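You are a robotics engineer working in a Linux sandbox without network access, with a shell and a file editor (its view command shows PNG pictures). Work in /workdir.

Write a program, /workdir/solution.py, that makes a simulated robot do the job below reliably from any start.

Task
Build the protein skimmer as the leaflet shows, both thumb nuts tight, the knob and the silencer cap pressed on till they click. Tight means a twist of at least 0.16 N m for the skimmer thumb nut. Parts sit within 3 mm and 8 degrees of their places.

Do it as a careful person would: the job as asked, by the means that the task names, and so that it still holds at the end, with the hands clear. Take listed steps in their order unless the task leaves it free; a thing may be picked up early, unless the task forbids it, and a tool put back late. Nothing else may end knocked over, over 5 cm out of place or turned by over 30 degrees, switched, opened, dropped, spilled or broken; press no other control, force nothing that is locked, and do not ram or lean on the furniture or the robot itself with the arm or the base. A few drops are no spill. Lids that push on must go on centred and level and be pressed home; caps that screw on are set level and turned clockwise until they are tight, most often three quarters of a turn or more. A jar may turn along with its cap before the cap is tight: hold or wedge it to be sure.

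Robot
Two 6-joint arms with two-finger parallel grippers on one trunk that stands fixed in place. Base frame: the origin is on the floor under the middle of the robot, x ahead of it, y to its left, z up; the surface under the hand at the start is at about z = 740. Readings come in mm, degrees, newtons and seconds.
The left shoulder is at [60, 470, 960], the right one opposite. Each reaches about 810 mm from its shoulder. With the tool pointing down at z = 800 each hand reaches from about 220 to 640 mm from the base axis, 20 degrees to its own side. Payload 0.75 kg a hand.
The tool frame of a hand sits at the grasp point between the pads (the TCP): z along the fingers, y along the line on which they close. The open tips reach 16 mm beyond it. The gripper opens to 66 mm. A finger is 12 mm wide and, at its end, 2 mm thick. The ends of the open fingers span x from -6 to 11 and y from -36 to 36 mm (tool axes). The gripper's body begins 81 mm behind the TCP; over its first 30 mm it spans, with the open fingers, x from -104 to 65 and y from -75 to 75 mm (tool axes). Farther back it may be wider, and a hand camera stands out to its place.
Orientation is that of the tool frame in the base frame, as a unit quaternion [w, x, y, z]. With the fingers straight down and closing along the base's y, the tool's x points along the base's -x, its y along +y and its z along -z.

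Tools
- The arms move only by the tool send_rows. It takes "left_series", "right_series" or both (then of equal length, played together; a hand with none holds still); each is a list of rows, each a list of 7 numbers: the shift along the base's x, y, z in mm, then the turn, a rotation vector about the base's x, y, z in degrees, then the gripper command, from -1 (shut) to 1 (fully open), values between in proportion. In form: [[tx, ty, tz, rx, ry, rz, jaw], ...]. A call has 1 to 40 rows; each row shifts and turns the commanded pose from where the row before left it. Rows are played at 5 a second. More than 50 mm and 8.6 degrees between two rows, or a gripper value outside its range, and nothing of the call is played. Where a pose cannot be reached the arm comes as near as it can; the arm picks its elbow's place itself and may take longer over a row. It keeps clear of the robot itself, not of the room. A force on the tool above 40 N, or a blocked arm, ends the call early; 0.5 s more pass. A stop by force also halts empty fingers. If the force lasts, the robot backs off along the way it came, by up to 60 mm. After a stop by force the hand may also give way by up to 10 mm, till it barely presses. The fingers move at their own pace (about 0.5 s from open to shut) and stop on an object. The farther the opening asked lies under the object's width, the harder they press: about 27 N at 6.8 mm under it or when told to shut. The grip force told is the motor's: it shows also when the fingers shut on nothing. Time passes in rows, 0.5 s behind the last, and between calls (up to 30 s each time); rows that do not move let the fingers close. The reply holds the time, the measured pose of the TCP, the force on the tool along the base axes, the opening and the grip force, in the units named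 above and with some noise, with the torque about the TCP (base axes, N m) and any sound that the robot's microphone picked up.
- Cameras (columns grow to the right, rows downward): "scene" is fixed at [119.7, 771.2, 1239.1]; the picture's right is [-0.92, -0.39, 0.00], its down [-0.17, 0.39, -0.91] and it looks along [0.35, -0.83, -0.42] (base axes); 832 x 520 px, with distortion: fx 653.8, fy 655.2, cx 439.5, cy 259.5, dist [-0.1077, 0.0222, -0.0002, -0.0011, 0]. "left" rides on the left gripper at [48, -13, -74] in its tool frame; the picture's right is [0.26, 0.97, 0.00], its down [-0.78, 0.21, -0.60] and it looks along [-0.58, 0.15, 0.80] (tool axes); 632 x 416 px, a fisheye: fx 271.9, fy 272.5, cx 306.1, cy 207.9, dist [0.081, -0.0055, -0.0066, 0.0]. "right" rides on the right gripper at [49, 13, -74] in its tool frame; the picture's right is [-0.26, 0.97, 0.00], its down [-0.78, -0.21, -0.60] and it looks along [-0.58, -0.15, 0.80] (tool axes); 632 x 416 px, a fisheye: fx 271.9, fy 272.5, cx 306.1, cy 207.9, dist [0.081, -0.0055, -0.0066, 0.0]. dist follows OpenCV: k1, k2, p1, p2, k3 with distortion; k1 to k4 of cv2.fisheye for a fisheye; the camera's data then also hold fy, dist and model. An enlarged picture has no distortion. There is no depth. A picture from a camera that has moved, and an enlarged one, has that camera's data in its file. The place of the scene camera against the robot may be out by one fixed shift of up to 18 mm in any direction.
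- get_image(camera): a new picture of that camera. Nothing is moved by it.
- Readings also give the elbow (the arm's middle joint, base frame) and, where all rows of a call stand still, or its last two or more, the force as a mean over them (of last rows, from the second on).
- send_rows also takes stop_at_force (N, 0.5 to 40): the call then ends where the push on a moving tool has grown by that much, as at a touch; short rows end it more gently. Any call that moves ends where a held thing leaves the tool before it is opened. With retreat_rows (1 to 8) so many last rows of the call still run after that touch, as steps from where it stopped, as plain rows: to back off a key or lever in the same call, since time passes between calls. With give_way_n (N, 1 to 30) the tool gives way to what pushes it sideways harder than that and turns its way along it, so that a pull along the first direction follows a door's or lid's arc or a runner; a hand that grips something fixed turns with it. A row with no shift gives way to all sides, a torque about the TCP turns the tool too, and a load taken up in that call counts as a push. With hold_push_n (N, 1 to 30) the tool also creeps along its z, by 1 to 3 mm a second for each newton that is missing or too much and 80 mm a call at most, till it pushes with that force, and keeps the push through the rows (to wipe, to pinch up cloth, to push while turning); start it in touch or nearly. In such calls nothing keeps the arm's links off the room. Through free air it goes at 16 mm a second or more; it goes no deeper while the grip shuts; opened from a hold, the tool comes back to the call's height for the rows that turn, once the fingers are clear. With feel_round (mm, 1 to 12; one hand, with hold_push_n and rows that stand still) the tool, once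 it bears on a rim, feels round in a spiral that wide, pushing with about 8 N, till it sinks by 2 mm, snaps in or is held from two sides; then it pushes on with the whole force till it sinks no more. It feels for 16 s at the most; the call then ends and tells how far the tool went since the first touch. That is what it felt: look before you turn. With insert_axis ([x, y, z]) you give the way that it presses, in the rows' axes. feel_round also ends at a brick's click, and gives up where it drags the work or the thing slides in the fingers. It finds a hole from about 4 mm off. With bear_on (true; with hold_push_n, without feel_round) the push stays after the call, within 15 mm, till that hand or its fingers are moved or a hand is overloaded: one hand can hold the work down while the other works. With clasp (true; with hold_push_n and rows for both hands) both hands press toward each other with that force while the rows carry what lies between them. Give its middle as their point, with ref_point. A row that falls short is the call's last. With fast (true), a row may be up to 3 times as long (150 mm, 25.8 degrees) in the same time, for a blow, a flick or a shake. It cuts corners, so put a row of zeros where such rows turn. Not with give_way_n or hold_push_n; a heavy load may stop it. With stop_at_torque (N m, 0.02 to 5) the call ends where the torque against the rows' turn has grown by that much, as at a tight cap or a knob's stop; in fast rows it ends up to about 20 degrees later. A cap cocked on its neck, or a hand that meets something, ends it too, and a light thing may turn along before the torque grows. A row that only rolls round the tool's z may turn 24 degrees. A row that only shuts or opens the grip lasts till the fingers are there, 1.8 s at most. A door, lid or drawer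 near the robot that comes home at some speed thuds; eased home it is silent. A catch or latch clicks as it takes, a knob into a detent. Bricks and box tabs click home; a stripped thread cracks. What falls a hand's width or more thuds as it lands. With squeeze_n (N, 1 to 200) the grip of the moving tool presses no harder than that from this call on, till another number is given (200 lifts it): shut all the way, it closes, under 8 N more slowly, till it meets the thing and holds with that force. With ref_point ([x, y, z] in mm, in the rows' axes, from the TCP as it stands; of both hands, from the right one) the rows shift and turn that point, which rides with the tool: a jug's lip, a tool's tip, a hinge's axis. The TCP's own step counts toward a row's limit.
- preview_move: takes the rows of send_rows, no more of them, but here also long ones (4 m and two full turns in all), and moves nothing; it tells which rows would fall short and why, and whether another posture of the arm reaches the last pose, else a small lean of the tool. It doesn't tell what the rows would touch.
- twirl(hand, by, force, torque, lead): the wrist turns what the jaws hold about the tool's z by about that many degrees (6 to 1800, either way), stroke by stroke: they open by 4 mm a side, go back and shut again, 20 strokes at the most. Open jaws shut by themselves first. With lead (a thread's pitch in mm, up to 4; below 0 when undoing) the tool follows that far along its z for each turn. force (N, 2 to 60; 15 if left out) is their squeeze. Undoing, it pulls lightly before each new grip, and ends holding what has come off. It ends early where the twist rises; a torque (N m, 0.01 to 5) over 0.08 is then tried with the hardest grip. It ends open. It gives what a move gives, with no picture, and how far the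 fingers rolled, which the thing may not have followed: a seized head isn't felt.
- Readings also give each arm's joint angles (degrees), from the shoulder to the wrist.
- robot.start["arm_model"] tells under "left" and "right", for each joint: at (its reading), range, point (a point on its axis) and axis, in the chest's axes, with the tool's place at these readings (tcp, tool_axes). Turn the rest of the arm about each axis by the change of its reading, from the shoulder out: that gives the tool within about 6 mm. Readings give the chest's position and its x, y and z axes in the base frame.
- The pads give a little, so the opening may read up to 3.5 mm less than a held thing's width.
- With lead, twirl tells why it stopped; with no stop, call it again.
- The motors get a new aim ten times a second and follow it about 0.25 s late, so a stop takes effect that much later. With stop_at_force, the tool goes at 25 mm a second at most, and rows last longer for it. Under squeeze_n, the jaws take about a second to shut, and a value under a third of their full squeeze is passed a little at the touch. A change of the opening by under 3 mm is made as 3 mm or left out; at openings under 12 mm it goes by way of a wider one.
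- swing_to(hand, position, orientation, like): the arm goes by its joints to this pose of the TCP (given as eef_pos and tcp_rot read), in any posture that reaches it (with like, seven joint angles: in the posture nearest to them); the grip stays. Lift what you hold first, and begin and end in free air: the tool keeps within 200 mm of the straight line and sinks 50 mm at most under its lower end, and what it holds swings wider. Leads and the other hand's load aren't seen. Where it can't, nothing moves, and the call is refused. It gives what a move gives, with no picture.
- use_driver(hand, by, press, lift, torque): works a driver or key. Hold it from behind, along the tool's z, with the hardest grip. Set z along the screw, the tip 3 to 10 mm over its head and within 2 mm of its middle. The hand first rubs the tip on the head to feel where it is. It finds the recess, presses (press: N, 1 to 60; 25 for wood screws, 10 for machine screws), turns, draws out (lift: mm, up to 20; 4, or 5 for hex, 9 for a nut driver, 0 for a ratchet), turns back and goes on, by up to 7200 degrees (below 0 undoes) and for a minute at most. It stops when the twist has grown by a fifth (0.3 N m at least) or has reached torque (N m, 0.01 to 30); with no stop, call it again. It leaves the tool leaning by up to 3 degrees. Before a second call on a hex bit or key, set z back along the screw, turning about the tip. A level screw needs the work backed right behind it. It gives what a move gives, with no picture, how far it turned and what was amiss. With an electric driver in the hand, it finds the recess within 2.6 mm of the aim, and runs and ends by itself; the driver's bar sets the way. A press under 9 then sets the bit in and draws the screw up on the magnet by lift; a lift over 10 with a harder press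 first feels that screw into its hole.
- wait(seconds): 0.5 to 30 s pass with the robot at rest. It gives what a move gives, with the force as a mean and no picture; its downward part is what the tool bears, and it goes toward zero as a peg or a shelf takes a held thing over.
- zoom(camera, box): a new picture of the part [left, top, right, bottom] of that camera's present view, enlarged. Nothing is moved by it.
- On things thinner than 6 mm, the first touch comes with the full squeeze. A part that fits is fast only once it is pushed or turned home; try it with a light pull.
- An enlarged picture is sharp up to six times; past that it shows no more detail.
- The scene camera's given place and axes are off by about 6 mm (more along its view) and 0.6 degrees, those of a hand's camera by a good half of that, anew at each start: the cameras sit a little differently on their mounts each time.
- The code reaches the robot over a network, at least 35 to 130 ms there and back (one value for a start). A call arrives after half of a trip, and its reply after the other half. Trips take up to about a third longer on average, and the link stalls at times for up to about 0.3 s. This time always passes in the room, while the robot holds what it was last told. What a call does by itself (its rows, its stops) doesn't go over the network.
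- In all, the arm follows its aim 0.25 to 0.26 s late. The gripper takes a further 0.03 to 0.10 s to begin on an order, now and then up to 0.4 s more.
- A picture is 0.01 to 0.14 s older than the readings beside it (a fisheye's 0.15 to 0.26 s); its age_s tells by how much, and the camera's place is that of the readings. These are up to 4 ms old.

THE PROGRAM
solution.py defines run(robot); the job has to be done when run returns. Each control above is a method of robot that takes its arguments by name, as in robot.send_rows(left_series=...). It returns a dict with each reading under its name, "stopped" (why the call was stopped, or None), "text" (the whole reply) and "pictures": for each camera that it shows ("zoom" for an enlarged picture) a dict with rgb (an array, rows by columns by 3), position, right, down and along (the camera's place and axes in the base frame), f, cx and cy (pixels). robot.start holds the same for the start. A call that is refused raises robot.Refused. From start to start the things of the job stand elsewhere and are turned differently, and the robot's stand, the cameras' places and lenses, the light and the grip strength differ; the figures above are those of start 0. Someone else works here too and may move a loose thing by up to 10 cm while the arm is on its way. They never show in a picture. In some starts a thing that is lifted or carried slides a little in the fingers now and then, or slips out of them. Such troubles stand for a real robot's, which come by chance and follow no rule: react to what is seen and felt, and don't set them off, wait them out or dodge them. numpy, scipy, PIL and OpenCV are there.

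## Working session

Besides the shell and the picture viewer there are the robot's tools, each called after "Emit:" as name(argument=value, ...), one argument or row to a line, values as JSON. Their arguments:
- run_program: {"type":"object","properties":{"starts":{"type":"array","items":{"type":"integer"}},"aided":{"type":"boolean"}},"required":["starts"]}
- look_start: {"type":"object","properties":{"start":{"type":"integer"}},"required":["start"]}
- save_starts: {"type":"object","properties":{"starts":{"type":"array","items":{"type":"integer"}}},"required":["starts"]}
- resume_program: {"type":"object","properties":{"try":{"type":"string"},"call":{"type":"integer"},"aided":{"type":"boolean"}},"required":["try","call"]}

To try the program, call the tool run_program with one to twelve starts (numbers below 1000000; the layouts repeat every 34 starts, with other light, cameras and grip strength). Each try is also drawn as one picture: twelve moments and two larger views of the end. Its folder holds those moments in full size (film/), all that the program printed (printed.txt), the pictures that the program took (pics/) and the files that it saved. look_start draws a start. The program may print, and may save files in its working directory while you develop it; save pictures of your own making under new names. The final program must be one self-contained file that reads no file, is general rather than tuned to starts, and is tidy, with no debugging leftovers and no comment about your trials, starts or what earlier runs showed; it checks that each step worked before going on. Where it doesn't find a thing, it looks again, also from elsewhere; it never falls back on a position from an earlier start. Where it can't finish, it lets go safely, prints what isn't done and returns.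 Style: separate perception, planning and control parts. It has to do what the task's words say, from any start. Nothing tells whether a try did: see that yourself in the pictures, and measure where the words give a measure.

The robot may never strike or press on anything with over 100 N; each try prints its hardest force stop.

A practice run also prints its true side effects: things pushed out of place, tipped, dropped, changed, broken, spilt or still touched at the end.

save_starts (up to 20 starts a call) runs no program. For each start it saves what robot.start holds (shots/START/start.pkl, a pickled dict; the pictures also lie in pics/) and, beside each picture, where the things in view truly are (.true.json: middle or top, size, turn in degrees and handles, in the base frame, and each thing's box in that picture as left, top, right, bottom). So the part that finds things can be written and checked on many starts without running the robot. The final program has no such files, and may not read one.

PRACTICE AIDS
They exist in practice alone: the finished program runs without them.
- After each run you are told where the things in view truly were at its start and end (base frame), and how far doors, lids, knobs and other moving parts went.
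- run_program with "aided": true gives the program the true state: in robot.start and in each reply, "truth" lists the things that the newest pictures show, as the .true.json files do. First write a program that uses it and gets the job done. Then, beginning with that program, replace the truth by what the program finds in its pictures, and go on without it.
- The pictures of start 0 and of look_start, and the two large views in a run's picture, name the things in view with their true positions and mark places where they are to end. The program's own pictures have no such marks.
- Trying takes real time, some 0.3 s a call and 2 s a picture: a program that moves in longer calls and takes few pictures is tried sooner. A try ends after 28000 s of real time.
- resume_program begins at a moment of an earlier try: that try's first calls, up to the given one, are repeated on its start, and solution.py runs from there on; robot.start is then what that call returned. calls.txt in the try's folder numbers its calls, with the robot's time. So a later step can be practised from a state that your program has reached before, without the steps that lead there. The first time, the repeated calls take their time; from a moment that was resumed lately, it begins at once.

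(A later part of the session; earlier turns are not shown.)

```bash
cd /workdir && cat src/j_work.py
```

```text
# ======================================================================
# Control: taking parts, fitting them and pressing them home
# ======================================================================

HOVER, PECKS = 14.0, 14
VAR = [0.5, 0]  #D
STROKE, TIGHT = 156 * DEG, 0.18


def misfit(part, goal):
    """How far a part is from a pose: sideways and upward in mm, and its tilt in degrees."""
    offset = apply(inv(goal), part.T[:3, 3])
    turn = 0 if part.round else abs(wrap(yaw_of(part.T) - yaw_of(goal)))
    return norm(offset[:2]) + 50 * turn, offset[2], angle_between(part.T[:3, 2], goal[:3, 2]) / DEG


def lodged(part, seat, step):
    """Whether a part lies so deep all round that it must be in its last gate."""
    level, height, tilt = misfit(part, seat)
    return level < 6 and -5 < height + part.radius * math.sin(tilt * DEG) < step.gates[-1] - FINISHES[step.finish].hold


def grips(arm, thing):
    """Whether the fingers stand as far apart as they do on a part."""
    width = GRIPS[thing.kind].width
    return max(width - (12 if thing.kind == "foam" else 4.5), 1.5) < arm.width < width + 1.5


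def round_about(T):
    """Poses that the tool passes when it rolls once round."""
    return [spun(T, angle) for angle in SPINS[::9]]


def turn_path(arm, centre, angle):
    """Joint angles that take the tool clockwise round an upright axis."""
    axis, angles = pose(centre), np.linspace(0, angle, int(angle / (8 * DEG)) + 2)[1:]
    path = [arm.solve(spun(axis, -a) @ inv(axis) @ arm.T, limits=False) for a in angles]
    if any(q is None for q in path):
        raise Trouble(f"the {arm.side} arm cannot reach round the nut")
    return path


def tool_for(thing, T, up=0.0):
    """Where the tool must be for the part that it holds to stand at a pose."""
    return raised(T, up) @ inv(thing.frame.local)


class Insertion:
    """A held part finds its way through the gates of its seat."""

    DIP, DRAW = 16, 2.0

    def __init__(self, world, step, carry):
        self.world, self.step, self.arm, self.finish = world, step, carry.arm, FINISHES[step.finish]
        self.part, self.host = world.things[step.part], world.things[step.host]
        self.spin = self.part.round * (yaw_of(carry.goal) - yaw_of(self.host.T))
        self.cameras = [world.eyes[self.arm]]
        self.draw = self.way_to_draw() if step.hooked else None

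    @property
    def seat(self):
        return self.host.T @ pose(self.step.seat, rot_z(self.spin))

    def tool(self, up, aside=(0, 0)):
        return tool_for(self.part, self.seat @ pose([*aside, up]))

    def dipped(self, draw, drawn, up, tilt):
        """The tool's pose with a seal at the rim, drawn along a direction and with its trailing side low."""
        at_rim = pose(drawn * draw + (self.step.gates[0] + up) * EZ, rot(np.cross(draw, EZ) * tilt * DEG))
        return tool_for(self.part, self.seat @ at_rim)

    def way_to_draw(self):
        """A direction, roughly toward the fingers, for which the arm can well dip a seal."""
        to_fingers = unit(apply(inv(self.part.frame.local), PADS) * [1, 1, 0])
        ways = [rot_z(turn) @ to_fingers for turn in np.radians([0, 35, -35, 70, -70, 100, -100])]
        return min(ways, key=lambda way: posture_cost(self.arm.solve(self.dipped(way, 0, 8, self.DIP))) - way @ to_fingers)

    def poses(self):
        """Poses of the tool for which the other arm must leave room."""
        if self.step.finish == "screw":
            return round_about(self.tool(0))
        last = self.tool(self.step.gates[0] - 3 if self.step.finish == "slip on" else 0)
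        return [last, self.dipped(self.draw, 0, 0, self.DIP)] if self.step.hooked else [last]

    def offset(self):
        return apply(inv(self.seat), self.part.T[:3, 3])

    def measure(self, gate, slip):
        self.world.slipped(self.arm, self.part, slip)
        self.world.jostle(self.host, 1)
        self.world.measure(self.cameras, self.part, self.host, apply(self.seat, gate * EZ))
        log('  measured', self.offset(), 'tilt %.1f' % misfit(self.part, self.seat)[2], 'F', self.arm.force)  #D

    def inside(self, gate):
        level, height, tilt = misfit(self.part, self.seat)
        return level < self.finish.leeway and tilt < 1.2 * self.finish.leeway + 1 and height < gate - self.finish.depth

    def peck(self, gate, aside):
        """Comes down on the opening once; gives where the part landed."""
        arm, seal = self.arm, self.step.finish == "slip on"
        arm.move(self.tool(gate + 4, aside), 4)
        arm.settle(self.tool(gate + 2.5, aside), 0.8, 2, 3)
        log('  aligned', aside, self.offset())  #D
        arm.move(self.tool(gate - 1.5, aside), 1.3)
        landed = self.offset()[:2]
        log('  landed', self.offset(), arm.force)  #D
        for push in (1, 3 if seal else 6):
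            if (seal or self.offset()[2] > gate - self.finish.depth) and norm(self.offset()[:2] - aside) < 2:
                arm.move(self.tool(self.offset()[2] - 2, aside), 1.0, push=push)
                log('  pushed', push, self.offset(), arm.force)  #D
        return landed

    def enter(self, gate):
        """Pecks where the opening most likely is, till the part is in it."""
        places = lattice(*[np.arange(-3, 3.1, 0.25)] * 2)
        places = places[np.linalg.norm(places, axis=1) < self.finish.leeway - 0.3]
        belief, drift = np.exp(-(places ** 2).sum(1) / 1.3), np.zeros(2)
        for count in range(PECKS):
            aside = places[belief.argmax()] - drift
            landed = self.peck(gate, aside)
            if self.offset()[2] < gate - self.finish.depth or count % 2:
                self.measure(gate, 0.8)
            if self.inside(gate):
                return
            if self.offset()[2] > gate - self.finish.depth:
                belief *= 1 - 0.8 * np.exp(-((places - landed) ** 2).sum(1) / 1.3)
            drift += (np.clip(landed - aside, -2, 2) - drift) / min(count + 2, 4)
        raise Trouble(f"the {self.part.name} does not go in")

    def hook(self, up):
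        """Dips one side of a seal behind the rim, draws it against the rim, which centres it, and lays it level."""
        arm, at = self.arm, functools.partial(self.dipped, self.draw)
        arm.move(at(-3.5, up + 6, self.DIP), 4)
        arm.settle(at(-3.5, up + 5, self.DIP), 0.8, 1.5, 4)
        arm.move(at(-3.5, up, self.DIP), 1.5)
        arm.settle(at(-3.5, up, self.DIP), 1.1, 0.5, 5)
        log('  dipped', self.offset(), 'way', self.draw)  #D
        arm.move(at(self.DRAW, up - 0.2, self.DIP), 1.3)
        log('  drawn', self.offset())  #D
        arm.move(at(self.DRAW, -1.2, 2), 0.8)
        log('  laid', self.offset())  #D
        arm.move(at(self.DRAW, -2.5, 2), 0.8, push=2.5)
        log('  pushed', self.offset(), arm.force)  #D

    def hook_on(self, gate):
        """Hooks a seal on a loose tube, till the tube comes along with a light pull."""
        arm, tube, estimate = self.arm, self.host.frame, self.world.estimate
        for up in (1.2, 0.6, 1.8) * 2:
            upright, draw = tube.local, self.DRAW * self.seat[:3, :3] @ self.draw
            self.hook(up)
            laid = arm.T
            arm.move(raised(laid, 2.5), 1.3)
            arm.settle(shifted(laid, draw + 3 * EZ), 1.2, 1, 3)
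            astray = norm(self.offset()[:2])
            estimate.loosen(tube, spreads(0.2, 1.3, 1.8, 0))
            self.measure(gate, 0.8)
            caught = norm(self.offset()[:2]) < astray / 2
            log('  CAUGHT', caught, '%.1f' % astray, twist_between(upright, tube.local) / U6)  #D
            estimate.put(tube, tube.parent, upright, spreads(0.4, 0.2, 0.3, 0))
            if caught:
                return arm.move(shifted(laid, 0.7 * EZ - draw), 1.3)
            arm.move(self.tool(gate + 8), 3)
            self.measure(gate, 0.5)
        raise Trouble(f"the {self.part.name} does not catch on the {self.host.name}")


class Hands:
    def __init__(self, world, planner):
        self.world, self.planner, self.estimate = world, planner, world.estimate

    def go(self, arm, q):
        """Goes to a posture, if there is a free way."""
        stations = None if q is None else self.planner.way(arm, q)
        if stations is not None:
            arm.swing(*stations)
        return stations is not None

    def go_home(self, arm):
        """Sends an arm home, after the other one if that bars its way."""
        other = self.world.other(arm)
        if not (self.go(arm, home_posture(arm)) or self.go(other, home_posture(other)) and self.go(arm, home_posture(arm))):
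            raise Trouble(f"the {arm.side} arm finds no free way back")

    def travel(self, arm, T, *later):
        """Goes to a pose, first sending the other arm home if it is in the way there or at some later poses."""
        q = arm.solve(T, limits=False)
        if q is None or np.any(np.abs(q) > JOINT_ENDS):
            raise Trouble(f"the {arm.side} arm cannot reach there")
        if self.planner.crowded(arm, [T, *later]) or not self.go(arm, q):
            self.go_home(self.world.other(arm))
            if not self.go(arm, q):
                raise Trouble(f"the {arm.side} arm finds no free way")

    def watch(self, arm, point, radius, *poses):
        """The cameras for work at a point, after the free hand has gone where it sees that point."""
        other = self.world.other(arm)
        postures = [q for q in (arm.angles, *(arm.solve(T, limits=False) for T in poses)) if q is not None]
        other.opening = Arm.OPEN
        for q in self.planner.viewpoints(other, point, postures, hidden_by=arm.bodies(arm.angles, arm.width), radius=radius)[:3]:
            if self.go(other, q):
                return [self.world.eyes[arm], self.world.eyes[other]]
        if not self.go(other, home_posture(other)) and self.planner.crowded(arm, poses):
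            raise Trouble(f"the {other.side} arm is in the way")
        return [self.world.eyes[arm]]

    def back_off(self, arm):
        """Lifts a hand, with what it holds, straight up till it is above all that stands near."""
        held = self.world.held_by(arm)
        arm.relax()
        if not held and arm.width > arm.opening + 2:
            arm.grip(min(arm.width + 10, Arm.OPEN))
        lowest = min([apply(arm.T, PADS)] + [thing.T[:3, 3] for thing in held], key=lambda point: point[2])
        near = Obstacles.of_things(self.planner.standing()).near(lowest, 45).points
        rise = max(near[:, 2].max(initial=TABLE_Z + 40) + 20 - lowest[2], 10)
        arm.follow(climb(arm.angles, forward(arm.angles)[2, 3] + rise, 8))

    def pick(self, thing, carry):
        arm, grip = carry.arm, GRIPS[thing.kind]
        log('pick', thing.name, arm.side, 'lean %.0f cost %.1f' % (math.degrees(math.atan2(-carry.grasp[2, 0], -carry.grasp[2, 2])), carry.cost))  #D
        self.reach(arm, thing, carry.grasp, open_width(thing))
        self.take_hold(arm, thing)
        arm.move(raised(arm.T, grip.lift), 7)

    def take_hold(self, arm, thing):
        self.close_on(arm, thing)
        self.estimate.attach(thing.frame, arm.tool)
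        self.estimate.loosen(thing.frame, spreads(0.8, 0.5, 1.5, 1.5), arm.T @ pose(PADS))
        arm.load = GRIPS[thing.kind].weight

    def close_on(self, arm, thing):
        grip = GRIPS[thing.kind]
        arm.grip(max(grip.width - grip.pinch, 0))
        log('  width', arm.width)  #D
        if not grips(arm, thing):
            arm.grip(min(max(open_width(thing), arm.width + 10), Arm.OPEN))
            raise Trouble(f"the {thing.name} is not between the fingers")

    def reach(self, arm, thing, G, opening):
        """Makes sure from above that a part is where it should be, and lowers the fingers to a pose in its axes."""
        above = approach_height(thing, G)
        arm.opening = max(opening, 45)
        self.travel(arm, thing.T @ raised(G, above), thing.T @ G)
        self.world.jostle(thing, 5)
        if not self.world.look(self.world.eyes[arm], thing):
            raise Trouble(f"the {thing.name} is not where it was")
        arm.opening = opening
        arm.move(thing.T @ raised(G, above - 17), 6)
        arm.settle(thing.T @ raised(G, above - 17), 1.5, 3)
        arm.move(thing.T @ G, 8)
        arm.settle(thing.T @ G, 0.7, 0.4 if GRIPS[thing.kind].wall else 0.8)
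        log('  at', twist_between(thing.T @ G, arm.T) / U6)  #D
        if norm(twist_between(thing.T @ G, arm.T)[:3]) > 3:
            raise Trouble(f"the fingers met something at the {thing.name}")

    def feel_held(self, arm, thing, slip):
        self.world.slipped(arm, thing, slip)
        if not grips(arm, thing):
            raise Trouble(f"the {thing.name} has left the fingers")

    def measure_held(self, arm, thing, slip):
        self.feel_held(arm, thing, slip)
        if not self.world.look(self.world.eyes[arm], thing, least=0.2 if thing.glassy else 0.3):
            raise Trouble(f"the {thing.name} is not seen in the fingers")

    def set_down(self, thing, carry, by_feel=False):
        """Stands the held part on the table; if the base has swung in the fingers, the table lays it flat again."""
        arm, check = carry.arm, self.feel_held if by_feel or thing.kind == "base" else self.measure_held
        check(arm, thing, 1)
        self.travel(arm, tool_for(thing, carry.goal, 25), tool_for(thing, carry.goal))
        check(arm, thing, 1.5)
        arm.move(tool_for(thing, carry.goal, 4), 8)
        arm.move(tool_for(thing, carry.goal, -1), 2)
        self.release(arm, thing)
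        self.estimate.put(thing.frame, None, pose([*thing.T[:2, 3], carry.goal[2, 3]], rot_z(yaw_of(thing.T))),
                          thing.standing_spread(3))
        if not self.world.look(self.world.eyes[arm], thing):
            raise Trouble(f"the {thing.name} does not stand where it was set down")

    def release(self, arm, thing, onto=None):
        """Opens the fingers, and rises straight over where they held a part."""
        if arm.push > 3 or arm.load:
            arm.load = 0.0
            arm.relax()
        self.estimate.attach(thing.frame, onto and onto.frame)
        clear = raised(arm.T, max(approach_height(thing, inv(thing.T) @ arm.T), 25))
        arm.grip(open_width(thing))
        arm.move(clear, 8)

    def fit(self, step, carry):
        """Brings the held part to its seat, and lets go of it there."""
        way_in = Insertion(self.world, step, carry)
        arm, part, host, tool, first = way_in.arm, way_in.part, way_in.host, way_in.tool, step.gates[0]
        self.measure_held(arm, part, 1)
        self.travel(arm, tool(first + HOVER))
        way_in.cameras = self.watch(arm, apply(way_in.seat, first * EZ), part.radius, *way_in.poses())
        self.world.jostle(host, 3)
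        clicks = self.world.clicks()
        try:
            for gate in step.gates:
                self.sink(arm, tool(gate + HOVER), 0, 10, near=5)
                way_in.measure(gate, 1.5 if gate == first else 0.5)
                if VAR[1]: break  #D
                (way_in.hook_on if step.hooked else way_in.enter)(gate)
            if step.finish == "screw":
                self.stroke(arm, part.T[:3, 3])
            elif step.finish != "slip on":
                self.sink(arm, tool(0), 0 if part.kind == "foam" else 5, 15)
        except Trouble as trouble:
            log('  in fit:', trouble)  #D
            if not lodged(part, way_in.seat, step):
                raise
        part.secured = step.finish == "set" or (step.finish == "click" and self.world.clicks() > clicks)
        if VAR[1]: arm.move(tool(step.gates[0] + 2), 2); arm.settle(tool(step.gates[0] + 1, VAR[1]), 0.5, 1); VAR[1] = 0  #D
        self.leave(arm, step, way_in.cameras)

    def leave(self, arm, step, cameras):
        """Lets go of a part at its seat, and measures how it has come to rest."""
        part, host = self.world.things[step.part], self.world.things[step.host]
        self.release(arm, part, host)
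        part.pushes = 0
        if step.finish == "slip on":
            self.estimate.put(part.frame, host.frame, raised(pose(step.seat), step.gates[0] - 2), spreads(0.7, 2, 5, 0))
        self.world.jostle(part, 6)
        self.world.measure(cameras, part, host, apply(host.T, step.seat))
        log('FITTED', part.name, apply(inv(host.T @ pose(step.seat)), part.T[:3, 3]), 'tilt %.1f' % misfit(part, host.T)[2], part.secured)  #D

    def straighten(self, step):
        """Takes hold of a seal that hangs askew on the rim and turns it level there; lifted, it could take its host along."""
        part, host = self.world.things[step.part], self.world.things[step.host]

        def level():
            goal = raised(host.T @ pose(step.seat), step.gates[0] - 1.5)
            return pose(goal[:3, 3], turn_onto(part.T[:3, 2], goal[:3, 2]) @ part.T[:3, :3])

        _, arm, G, _ = self.planner.carry(part, part.T, level(), may_spin=False)
        if arm is None:
            raise Trouble(f"no hand can straighten the {part.name}")
        log('straighten', part.name, arm.side)  #D
        self.travel(arm, part.T @ raised(G, approach_height(part, G)), part.T @ G, level() @ G)
        cameras = self.watch(arm, part.T[:3, 3], part.radius, part.T @ G, level() @ G, raised(level() @ G, 25))
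        self.reach(arm, part, G, open_width(part))
        self.take_hold(arm, part)
        pulled = shifted(level(), 1.5 * unit((apply(arm.T, PADS) - part.T[:3, 3]) * [1, 1, 0]))
        start, twist = part.T, twist_between(part.T, pulled)
        poses = [tool_for(part, nudged(start, twist * share)) for share in np.linspace(0, 1, 9)]
        arm.follow([q for A, B in zip(poses, poses[1:]) for q in arm.straight(A, B, 3)])
        arm.move(raised(poses[-1], -1), 1.0, push=2)
        log('  levelled', apply(inv(host.T @ pose(step.seat)), part.T[:3, 3]), arm.force)  #D
        self.leave(arm, step, cameras)

    def sink(self, arm, T, least, most, near=0.7):
        """Goes down to a pose, pushing harder while it is held back, and ends with the least force or with a click."""
        push, stride, drift, clicks = 0.0, 6.0, np.zeros(2), self.world.clicks()
        for _ in range(40):
            left = arm.T[2, 3] - T[2, 3]
            if self.world.clicks() > clicks or push > most or (left < near + arm.push / 15 and arm.push >= least) or left < -3:
                break
            step = np.clip(left, 0.8, stride)
            arm.move(shifted(T, [*-drift, left - step]), min(2.6, step / 2), push=push)
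            drift = np.clip(0.8 * drift + 0.4 * (arm.T - T)[:2, 3], -1.5, 1.5)
            log('  sink', push, arm.T[:3, 3] - T[:3, 3], arm.force)  #D
            if left < 1.5 or arm.T[2, 3] - T[2, 3] > left - 0.5 * step:
                push, stride = push + 5, 2.0
            else:
                stride = min(2 * stride, 4 if push else 10)
        if arm.push:
            arm.relax()

    def push(self, step):
        """Pushes a part down to its seat with the fingertips."""
        part, host = self.world.things[step.part], self.world.things[step.host]
        seat = pose(step.seat, rot_z(yaw_of(part.T) - yaw_of(host.T)))
        _, arm, G, _ = self.planner.push(part, host.T @ seat)
        if arm is None:
            raise Trouble(f"no hand can push the {part.name}")
        proud = misfit(part, host.T @ seat)[1]
        log('push', part.name, arm.side, 'lean %.0f' % math.degrees(math.atan2(-G[2, 0], -G[2, 2])))  #D
        arm.opening = touch_width(part)
        self.travel(arm, raised(host.T @ seat @ G, proud + 22), host.T @ seat @ G)
        cameras = self.watch(arm, part.T[:3, 3], part.radius, host.T @ seat @ G)
        arm.move(raised(host.T @ seat @ G, proud + 5), 6)
        self.world.measure(cameras, part, host, part.T[:3, 3])
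        astray = apply(part.T, part.height * EZ) - apply(host.T @ seat, part.height * EZ)
        aim = shifted(host.T @ seat @ G, np.clip(astray * [1, 1, 0] * (1 + part.pushes % 3) / 2, -1.5, 1.5))
        arm.settle(raised(aim, proud + 2.5), 0.4, 1)
        clicks, (least, most) = self.world.clicks(), FINISHES[step.finish].forces
        try:
            self.sink(arm, aim, min(least + 5 * part.pushes, most), most)
        except Stopped as stop:
            log('  in push:', stop)  #D
            arm.relax()
        pushed_to = (arm.T @ inv(G))[2, 3] - (host.T @ seat)[2, 3]
        part.secured |= self.world.clicks() > clicks if step.finish == "click" else abs(pushed_to) < 3
        part.pushes += 1
        self.estimate.put(part.frame, host.frame, raised(seat, pushed_to), spreads(0.5, 1.5, min(2, 60 / part.height), 0))
        arm.move(raised(host.T @ seat @ G, proud + 24), 8)
        self.world.jostle(part, 5)
        self.world.measure(cameras, part, host, part.T[:3, 3])
        log('PUSHED', part.name, apply(inv(host.T @ seat), part.T[:3, 3]), 'tilt %.1f' % misfit(part, host.T @ seat)[2], part.secured, 'to %.1f' % pushed_to)  #D

    def stroke(self, arm, stud):
        """Turns a held nut clockwise as far as the wrist goes; gives False if a rising twist stopped it."""
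        try:
            arm.follow(turn_path(arm, stud, max(STROKE - arm.angles[5], 0)), push=2, stop_at_torque=0.14)
        except Stopped:
            return False
        return True

    def screw(self, step):
        """Runs a nut down its stud, stroke by stroke, and twists it tight."""
        nut, base = self.world.things[step.part], self.world.things[step.host]

        def first_grasp(arm):
            return pose(nut.T[:3, 3]) @ grasp(nut, arm.azimuth(nut.T[:3, 3]) + STROKE, 0)

        def grip_anew():
            """Lets go, measures the nut and takes it with the wrist turned back; gives its height over the seat."""
            arm.grip(open_width(nut))
            arm.relax()
            self.estimate.loosen(nut.frame, spreads(0, 1))
            self.world.jostle(base, 10)
            self.world.measure(cameras, nut, base, nut.T[:3, 3])
            log('  nut', nut.frame.local[:3, 3], base.T[:2, 3], '%.1f' % (yaw_of(base.T) / DEG), np.array(idle))  #D
            arm.swing(arm.solve(first_grasp(arm), limits=False))
            arm.settle(first_grasp(arm), 0.7, 0.8)
            self.close_on(arm, nut)
            return misfit(nut, base.T @ pose(step.seat))[1]

        arm = min(self.world.arms, key=lambda arm: posture_cost(arm.solve(raised(first_grasp(arm), 30))))
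        log('screw', nut.name, arm.side)  #D
        arm.opening = open_width(nut)
        self.travel(arm, raised(first_grasp(arm), 30), *round_about(first_grasp(arm)))
        cameras = self.watch(arm, nut.T[:3, 3], nut.radius, *round_about(first_grasp(arm)))
        arm.follow(turn_path(arm, nut.T[:3, 3], 30 * DEG))
        idle = [arm.torque[2]]
        self.reach(arm, nut, inv(nut.T) @ first_grasp(arm), open_width(nut))
        self.close_on(arm, nut)
        for _ in range(12):
            free = self.stroke(arm, nut.T[:3, 3])
            idle += [arm.torque[2]] * free
            if grip_anew() < 2 and not free:
                twists = []
                while len(twists) < 4 and sum(twist > TIGHT for twist in twists) < 2:
                    arm.follow(turn_path(arm, nut.T[:3, 3], 15 * DEG), push=3)
                    twists.append(arm.torque[2] - np.median(idle))
                log('  twists', np.array(twists), arm.width)  #D
                nut.secured = max(twists) > TIGHT
            if nut.secured:
                break
        self.release(arm, nut, base)
        self.world.jostle(base, 10)
        self.world.measure(cameras, nut, base, nut.T[:3, 3])
```

```bash
cd /workdir && cat src/k_job.py && cat src/g_arm.py
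```

```text
# ======================================================================
# Control: looking round
# ======================================================================

FINDING_ORDER = ("base", "seal board", "pipe stand", "cone plate", "cup lid", "bubble plate", "collection cup", "pump",
                 "knob", "silencer cap", "first nut", "second nut", "silencer", "foam", "large seal", "small seal",
                 "body tube", "neck tube")
SURVEYS = ([(360, 450), (600, 450), (480, 360), (600, 270), (600, 90), (480, 180), (360, 90), (360, 270)],
           [(330, 360), (480, 520), (680, 380), (480, 270), (640, 180), (480, 40), (330, 0), (330, 180)])
TOLERANCES = np.array([3, 3, 8])
VANTAGES = ((390, 0, 0), (330, 0.7, -1), (330, -0.6, 1), (360, 0.35, 0.8), (360, -0.3, -0.8))


class Scout:
    """Takes the hands' cameras to where they find things."""

    def __init__(self, world, hands):
        self.world, self.hands, self.estimate = world, hands, world.estimate

    def overlook(self, arm, point, vantage):
        """Brings a camera over a point, if that can be done."""
        distance, around, roll = vantage
        q = overlook(arm, point, distance, around * arm.sign, roll * arm.sign)
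        if q is None:
            return False
        if not self.world.held_by(arm):
            arm.opening = Arm.OPEN
        try:
            self.hands.travel(arm, arm.pose_at(q))
        except Trouble:
            return False
        return True

    def cameras_over(self, point, most=3):
        """One after the other, cameras that have just been brought over a point."""
        arms = sorted(self.world.arms, key=lambda arm: norm(point - arm.origin))
        visits = (self.world.eyes[arm] for arm in arms for vantage in VANTAGES if self.overlook(arm, point, vantage))
        return itertools.islice(visits, most)

    def cameras_beside(self, point, radius):
        """One after the other, the two cameras, each just brought to where it sees a point from the side."""
        for arm in self.world.arms:
            self.hands.go_home(arm)
            yield from self.hands.watch(arm, point, radius)[1:]

    def view(self, camera, point, half):
        return View(camera, self.world.picture(camera, point + lattice((-half, half), (-half, half), [0])))

    def calibrate(self):
        """Finds the base, and learns the errors of both arms by looking at it from several sides."""
        base, middle = self.world.things["base"], np.array([480, 0, TABLE_Z])
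        for arm in self.world.arms:
            arm.anchor()
        for arm in self.world.arms:
            self.hands.go_home(arm)
            self.world.look_at_fingers(arm)
        if not any(self.find_base(camera, self.view(camera, middle, 200)) for camera in self.cameras_over(middle, 8)):
            raise Trouble("the base is not found")
        for arm in self.world.arms:
            sightings = (vantage for vantage in VANTAGES if self.overlook(arm, base.T[:3, 3] + 50 * EZ, vantage)
                         and self.world.look(self.world.eyes[arm], base, least=0.4))
            if len(list(itertools.islice(sightings, 4))) < 2:
                raise Trouble(f"the {arm.side} camera does not make out the base")
            self.hands.go_home(arm)
            log('offsets', arm.joints.offsets / DEG)  #D

    def find_base(self, camera, view):
        """Locates the base with a camera whose errors are not known yet."""
        base, fits = self.world.things["base"], []
        for _, T in Chart(self.world, [view]).guesses(base):
            self.estimate.put(base.frame, None, T, base.standing_spread(15))
            fits.append((self.world.fit(camera, view.picture, base.solids, base.frame), T))
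        fit, T = max(fits, key=lambda entry: entry[0].quality, default=(None, None))
        if fit and fit.quality > 0.42:
            self.estimate.put(base.frame, None, T, base.standing_spread(60))
            self.world.accept(camera, fit, base.frame)
            base.located = True
        return base.located

    def missing(self):
        return [thing.name for thing in self.world.things.values() if not thing.located]

    def find_missing(self, views):
        """Locates what some views show of the missing things; gives whether none is missing now."""
        for name in FINDING_ORDER:
            if not self.world.things[name].located:
                Chart(self.world, views).find(self.world.things[name])
        return not self.missing()

    def survey(self):
        """Looks over the whole table, if need be twice, till nothing is missing."""
        views = []
        for points, vantage in zip(SURVEYS, VANTAGES[::3]):
            for arm in self.world.arms:
                for point in np.array([(x, y * arm.sign, TABLE_Z) for x, y in points]):
                    if self.overlook(arm, point, vantage):
                        views.append(self.view(self.world.eyes[arm], point, 165))
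            self.world.table = Chart(self.world, views).table()
            if self.find_missing(views):
                return
        raise Trouble(f"not found: {', '.join(self.missing())}")

    def sees(self, thing):
        """Whether a thing shows about where it is thought to be."""
        self.world.jostle(thing, 20)
        return any(self.world.look(camera, thing, least=0.36 if thing.glassy else 0.45)
                   for camera in self.cameras_over(thing.T[:3, 3], 2))

    def check_skimmer(self, doubted):
        """Locates the base anew with all that is on it, but not by a part that is in doubt; it may have been moved."""
        base = self.world.things["base"]
        mark = self.world.marks(doubted, base)[0]
        self.estimate.loosen(base.frame, spreads(35, 0, 0, 10))
        around = base.T[:3, 3] + lattice((-170, 170), (-170, 170), [40])
        if not any(self.world.look(camera, mark, around=around, least=0.4) for camera in self.cameras_over(mark.T[:3, 3], 5)):
            self.search(base)
        self.world.jostle(base, 5)

    def inspect(self):
        """Measures what shows of the built skimmer anew from two sides; gives the steps whose parts are out of place."""
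        base, parts = self.world.things["base"], [self.world.things[step.part] for step in LEAFLET]
        shown = [part for step, part in zip(LEAFLET, parts) if step.finish != "slip on"]
        for part in shown:
            self.estimate.loosen(part.frame, spreads(0.5, 0.5, min(2, 60 / part.height), 0))
        for camera in self.cameras_beside(base.T[:3, 3] + 170 * EZ, 60):
            self.world.look(camera, base, *shown[:3], least=0.4)
            self.world.look(camera, *shown[3:], around=base.T[:3, 3] + lattice((-70, 70), (-70, 70), (125, 265)), least=0.4)
        log('INSPECT', *['%s %.1f/%.1f/%.0f' % (s.part, *misfit(p, self.world.things[s.host].T @ pose(s.seat))) for s, p in zip(LEAFLET, parts)])  #D
        return [step for step, part in zip(LEAFLET, parts)
                if np.any(misfit(part, self.world.things[step.host].T @ pose(step.seat)) > TOLERANCES)]

    def finds_at_seat(self, step):
        """Looks for a part all along the way into its seat; a seal may also hang askew on the rim."""
        part, host = self.world.things[step.part], self.world.things[step.host]
        reach, views = part.radius + 25, []
        around = apply(host.T, step.seat + lattice((-reach, reach), (-reach, reach), (-15, step.gates[0] + part.height)))
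        for camera in self.cameras_beside(apply(host.T, step.seat + step.gates[0] * EZ), part.radius):
            self.world.look(camera, *self.world.marks(part, host))
            views.append(View(camera, self.world.picture(camera, around)))
        seat, chart = host.T @ pose(step.seat), Chart(self.world, views)
        guesses = [raised(seat, up) for up in np.linspace(0, step.gates[0], int(step.gates[0] / 9) + 2)]
        if step.finish == "slip on":
            guesses += [seat @ pose((step.gates[0] - 4) * EZ, rot_z(spin) @ rot_y(tilt * DEG))
                        for tilt, spins in ((22, SPINS[::12]), (46, SPINS[::6])) for spin in spins]
        spread = spreads(2, 3, min(60 / part.height, 8), 0)
        quality, T = max((chart.test(part.solids, T, spread) for T in guesses), key=lambda tested: tested[0])
        log('  at seat', part.name, '%.2f' % quality, np.array(misfit(SimpleNamespace(T=T, round=True), seat)))  #D
        if quality > (0.38 if part.glassy else 0.48):
            self.estimate.put(part.frame, host.frame, inv(host.T) @ T, spread / 2)
            part.located = True
            return True
        return False

    def search(self, thing):
        """Looks for a thing round where it last was, and then everywhere."""
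        self.world.lose(thing)
        point, views = thing.T[:3, 3], []
        for camera in self.cameras_over(point):
            views.append(self.view(camera, point, 165))
            if self.find_missing(views):
                return
        self.survey()


# ======================================================================
# The job
# ======================================================================

class Job:
    ATTEMPTS = 12

    def __init__(self, world):
        self.world, self.things = world, world.things
        self.planner = Planner(world)
        self.hands = Hands(world, self.planner)
        self.scout = Scout(world, self.hands)
        self.carry, self.left = None, list(LEAFLET)

    def run(self):
        self.scout.calibrate()
        self.scout.survey()
        checkpoint(self.world, 'surveyed')  #D
        self.make_room()
        self.build(LEAFLET)
        self.left = self.scout.inspect()

    def build(self, steps):
        self.planner.reserved = [(self.things["base"], self.things["base"].T)]
        for step in steps:
            checkpoint(self.world, '%d %s' % (LEAFLET.index(step), step.part))  #D
            if step.part == "first nut":
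                self.pair_nuts()
            self.insist(self.things[step.part], lambda: self.advance(step), step)
            self.left.remove(step)
        checkpoint(self.world, 'end')  #D

    def insist(self, thing, advance, step=None):
        """Repeats the next thing to do for a part till it is done, and sets right what goes wrong on the way."""
        upset = False
        for _ in range(self.ATTEMPTS):
            try:
                if upset:
                    self.recover(thing, step)
                    upset = False
                if advance():
                    return
            except Trouble as trouble:
                print(f"{trouble}; looking again")
                log('TROUBLE', trouble)  #D
                upset = True
        raise Trouble(f"the {thing.name} could not be put in its place")

    def recover(self, thing, step):
        """Gets the hands clear, and finds out where the skimmer and a part are now."""
        arm = self.world.holder(thing)
        if arm and not grips(arm, thing):
            self.world.lose(thing)
            arm = None
        for each in self.world.arms:
            self.hands.back_off(each)
        if arm:
            self.world.slipped(arm, thing, 4)
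        if thing is not self.things["base"]:
            self.scout.check_skimmer(thing)
        if not arm:
            at_seat = step and norm((thing.T[:3, 3] - apply(self.things[step.host].T, step.seat))[:2]) < 50
            if not (self.scout.finds_at_seat(step) if at_seat else thing.located and self.scout.sees(thing)):
                self.scout.search(thing)

    def take(self, thing, carry):
        if carry.arm is None:
            hindrance = self.planner.hindrance(thing)
            if hindrance:
                self.set_aside(hindrance, away_from=thing)
            raise Trouble(f"no hand could get at the {thing.name}")
        self.carry = carry
        self.hands.pick(thing, carry)

    def shift(self, thing, plan):
        """Carries a part to another place on the table."""
        if not self.world.holder(thing):
            self.take(thing, plan())
        self.hands.set_down(thing, self.carry)
        return True

    def set_aside(self, thing, away_from=None):
        self.insist(thing, lambda: self.shift(thing, lambda: self.planner.aside(thing, away_from)))

    def make_room(self):
        """Brings the base to where both hands work well, after clearing loose parts from there."""
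        base, place = self.things["base"], self.planner.work_place()
        if place is None:
            raise Trouble("there is no place for the base within reach")
        log('place', place[:2, 3], '%.0f' % (yaw_of(place) / DEG), 'from', base.T[:2, 3], '%.0f' % (yaw_of(base.T) / DEG))  #D
        self.planner.reserved = [(base, place)]
        for thing in self.planner.in_the_way(place):
            self.set_aside(thing)
        if norm(twist_between(base.T, place) / spreads(8, 8, 5, 5)) > 1:
            self.insist(base, lambda: self.shift(base, lambda: self.planner.carry(base, base.T, place)))

    def pair_nuts(self):
        """Gives each stud the nut that lies on its side."""
        first, second = self.things["first nut"], self.things["second nut"]
        a, b = apply(self.things["base"].T, [step.seat for step in LEAFLET if step.finish == "screw"])
        if (a - b)[1] * (first.T - second.T)[1, 3] < 0:
            first.name, second.name = second.name, first.name
            self.things.update({nut.name: nut for nut in (first, second)})

    def advance(self, step):
        """Does what a part needs next; gives True once it is seen to sit fast in its place."""
        part, host = self.things[step.part], self.things[step.host]
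        level, height, tilt = misfit(part, host.T @ pose(step.seat))
        centred = level < 2.2 and tilt < 7
        if part.frame.parent is not host.frame:
            self.bring(step)
        elif not (centred or lodged(part, host.T @ pose(step.seat), step)):
            caught = step.finish == "slip on" and level < 6 and height < step.gates[0] - 0.5
            (self.hands.straighten if caught else self.bring)(step)
        elif step.finish == "screw":
            if part.secured:
                return True
            self.hands.screw(step)
        elif not part.secured or height > np.clip(1 + 0.4 * part.pushes, 1.4, 2.7) or tilt > 6:
            self.hands.push(step)
        else:
            return True
        return False

    def bring(self, step):
        """Takes a part from where it is to its seat, passing it on over the table where one grasp will not do."""
        part = self.things[step.part]
        while not self.world.holder(part):
            low = step.gates[0] - 2 if step.finish == "slip on" else 0
            goal = raised(self.things[step.host].T @ pose(step.seat), low)
            leans = [0] if step.finish == "screw" else LEANS
            carry, arrives = self.planner.route(part, goal, step.gates[0] + HOVER - low, leans)
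            self.take(part, carry)
            if not arrives:
                self.set_aside(part)
        self.hands.fit(step, self.carry)

    def put_away(self, arm):
        """Stands whatever a hand still holds on the table."""
        for thing in self.world.held_by(arm):
            carry = self.planner.unload(thing)
            if carry.arm is None:
                raise Trouble(f"there is no free place for the {thing.name}")
            self.hands.set_down(thing, carry, by_feel=True)

    def park(self):
        """Leaves both hands empty and clear of the work, as far as that can be done."""
        for action, arm in itertools.product((self.hands.back_off, self.put_away, self.hands.go_home), self.world.arms):
            try:
                action(arm)
            except (Trouble, arm.robot.Refused) as trouble:
                print(trouble)


def run(robot):
    job = Job(World(robot))
    try:
        job.run()
    except (Trouble, robot.Refused) as trouble:
        print(f"Giving up: {trouble}")
    job.park()
    print(f"Not done: {', '.join(step.part for step in job.left)}" if job.left else "The skimmer is built.")


# ======================================================================
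# Control: one soft arm
# ======================================================================

class Trouble(Exception):
    """A step did not go as planned."""


class Stopped(Trouble):
    """The robot ended a move early."""


class Arm:
    """Moves a tool to true poses, making up for the sag and friction of the joints."""

    OPEN = 66.0
    STIFFNESS = np.array([43, 265, 227, 10.4, 37, 10.4]) * 1000
    PLAY = spreads(0.25, 0.25, 0.06, 0.1)

    def __init__(self, robot, side, estimate):
        self.robot, self.side, self.estimate = robot, side, estimate
        self.sign = 1 if side == "left" else -1
        self.origin = np.round(np.add(robot.start["chest position"], robot.start["arm_model"][side]["point"][1]))
        self.shoulder = Frame(estimate, None, pose(self.origin + 4 * EX), spreads(3, 1.5, 0.3, 0.3))
        self.joints = Joints(estimate, self.shoulder)
        self.tool = Frame(estimate, self.joints, np.eye(4), self.PLAY)
        self.opening, self.push, self.load, self.extra_sag = self.OPEN, 0.0, 0.0, np.zeros(6)
        self.clicks = 0
        self.take(robot.start)
        self.last_aim, self.command, self.unsettled = self.joints.read, forward(self.joints.read), False

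    @property
    def T(self):
        return self.tool.T

    @property
    def angles(self):
        return self.joints.angles

    def bodies(self, q, width=OPEN, with_camera=True):
        """The solids of the hand and the links at some joint angles, with their poses; no width leaves out the fingers."""
        joints = apply(self.shoulder.T, chain(q)[0])
        hand = HAND_BODY + hand_camera(self.sign) * with_camera + ([] if width is None else fingers(width))
        links = [(ARM_LINK, pose(a, turn_onto(EZ, unit(b - a)))) for a, b in zip(joints[1:3], joints[2:4])]
        return [(hand, self.pose_at(q)), *links]

    def take(self, reply):
        """Notes the readings of a reply."""
        self.text, self.stopped = reply["text"], reply["stopped"]
        self.clicks += any(sound in (reply.get("heard") or "") for sound in ("snap", "click"))
        self.width = reply[f"{self.side}_grip_width"]
        self.force = np.array(reply[f"{self.side}_force"])
        self.torque = np.array(reply[f"{self.side}_ft_torque"])
        q = np.radians(np.delete(reply[f"{self.side}_joint angles"], 2))
        q[[0, 3, 5]] *= -self.sign
        self.read_pose = pose(reply[f"{self.side}_eef_pos"], from_quaternion(reply[f"{self.side}_tcp_rot"]))
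        self.take_pose(self.read_pose, q)

    def take_pose(self, T, q):
        """Sharpens joint angles by a read pose of the tool."""
        weights = 1 / spreads(0.07, 0.07, 0.04, 0.04)
        A = np.vstack([jacobian(q) * weights[:, None], np.eye(6) / (0.035 * DEG)])
        b = np.concatenate([twist_between(forward(q), shifted(T, -self.origin)) * weights, np.zeros(6)])
        q = q + np.linalg.lstsq(A, b, rcond=None)[0]
        self.estimate.fade(self.tool, 0.96 * math.exp(-norm(q - self.joints.read) / 0.3), self.PLAY)
        self.joints.read = q
        self.joints.correct()

    def solve(self, T, limits=True):
        """The true joint angles for a true pose of the tool, or None."""
        return inverse(inv(self.shoulder.T) @ T @ inv(self.tool.local), limits)

    def pose_at(self, q):
        return self.shoulder.T @ forward(q) @ self.tool.local

    def azimuth(self, point):
        return math.atan2(point[1] - self.origin[1], point[0] - self.origin[0])

    def sag(self, q):
        by_load = -self.load * jacobian(q)[2] / self.STIFFNESS
        return np.radians([0, 0.17, 0.16, 1.0, 0.5, 0]) * weight_torques(q) + by_load + self.extra_sag

    def friction(self, q):
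        return np.radians([0.26, 0.11 * max(weight_torques(q)[1], 4), 0.48, 0.17, 0.12, 0.18])

    def aim(self, q, coming_from):
        """What the motors must be told so that the joints come to rest at true angles."""
        return q - self.joints.offsets - self.sag(q) + self.friction(q) * np.tanh((q - coming_from) / (0.02 * DEG))

    def send(self, aims, **options):
        """Plays motor aims as rows, rounded as the robot rounds them, adding rows where aims lie too far apart."""
        rows, jaw = [], float(np.clip(2 * self.opening / self.OPEN - 1, -1, 1))
        for aim in aims:
            target = forward(aim)
            step = twist_between(self.command, target)
            for left in range(int(max(norm(step[:3]) / 49, norm(step[3:]) / (8.5 * DEG))) + 1, 0, -1):
                row = twist_between(self.command, target) / left / spreads(1, 1, 1, 1)
                row = [*row[:3].round(1).tolist(), *row[3:].round(2).tolist()]
                self.command = nudged(self.command, row * spreads(1, 1, 1, 1))
                rows.append([*row, jaw])
        self.last_aim, self.unsettled = aims[-1], True
        for first in range(0, len(rows), 40):
            self.take(self.robot.send_rows(**{f"{self.side}_series": rows[first:first + 40]}, **options))
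            if self.stopped or "out of reach" in self.text:
                why = self.stopped or f"the {self.side} arm fell short"
                self.anchor()
                raise Stopped(why)

    def anchor(self):
        """Tells the arm outright to stay where it is, so that the pose that rows count from is known."""
        self.last_aim, self.push, self.unsettled = self.aim(self.angles, self.angles), 0.0, True
        self.command = forward(self.last_aim)
        self.take(self.robot.swing_to(hand=self.side, position=(self.command[:3, 3] + self.origin).tolist(),
                                      orientation=[float(v) for v in to_quaternion(self.command[:3, :3])]))

    def follow(self, path, push=0.0, **options):
        """Goes through true joint angles, one to a row; to push down, each joint is bent as far as that force bends it."""
        pushes = np.linspace(self.push, push, len(path) + 1)[1:]
        self.push = push
        self.send([self.aim(q, before) - force * jacobian(q)[2] / self.STIFFNESS
                   for before, q, force in zip([self.angles, *path], path, pushes)], **options)

    def rest(self, seconds=0.5):
        self.take(self.robot.wait(seconds=seconds))

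    def swing(self, *stations):
        """Goes through joint angles by the joints, easing into the last."""
        path = []
        for a, b in zip([self.angles, *stations], stations):
            for count in range(int(np.abs(b - a).max() / (9 * DEG)) + 1, 80):
                poses = [forward(a + (b - a) * k / count) for k in range(count + 1)]
                steps = np.array([twist_between(A, B) for A, B in zip(poses, poses[1:])]) / spreads(42, 42, 7.6, 7.6)
                if np.linalg.norm(steps.reshape(-1, 3), axis=1).max() < 1:
                    break
            path += [a + (b - a) * (k + 1) / count for k in range(count)]
        before = [self.angles, *path][-2]
        self.extra_sag = 0.5 * self.extra_sag
        self.follow(path[:-1] + [before + (path[-1] - before) * share for share in (0.65, 0.93, 1)])

    def straight(self, start, end, step):
        """Joint angles along a straight line between two poses of the tool."""
        twist = twist_between(start, end)
        count = int(max(norm(twist[:3]) / step, norm(twist[3:]) / (7 * DEG))) + 1
        path = [self.solve(nudged(start, twist * (k + 1) / count), limits=False) for k in range(count)]
        if any(q is None for q in path):
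            raise Trouble(f"the {self.side} arm cannot reach along its way")
        return path

    def move(self, T, step=15.0, **options):
        self.follow(self.straight(self.T, T, step), **options)

    def settle(self, T, level=0.5, height=1.0, tries=9):
        """Corrects the tool's place until the readings put it at a pose."""
        for count in range(tries):
            miss = twist_between(self.T, T)
            if max(norm(miss[:2]) / level, abs(miss[2]) / height) < 1 + 0.12 * count:
                return
            if count == 1 and norm(miss[:3]) > 2.5:
                self.anchor()
                log('  anchored', miss / U6)  #D
            self.move(T)
            if count > 1 and min(norm(miss[:3]), norm(twist_between(self.T, T)[:3])) > 5:
                self.relax()
                raise Trouble(f"the {self.side} hand met something")
            error = np.clip(self.angles - self.solve(T, limits=False), -DEG, DEG)
            self.extra_sag = 0.95 * self.extra_sag + (0.2 + 0.25 * np.abs(error) / DEG) * error

    def grip(self, opening):
        """Opens or shuts the fingers while the arm stays; a soft part that gives way may end the first call early."""
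        self.opening = opening
        try:
            self.send([self.last_aim])
        except Stopped:
            self.send([self.last_aim])

    def relax(self):
        """Takes the strain out of the joints where they are."""
        self.follow([self.angles] * 2)
```

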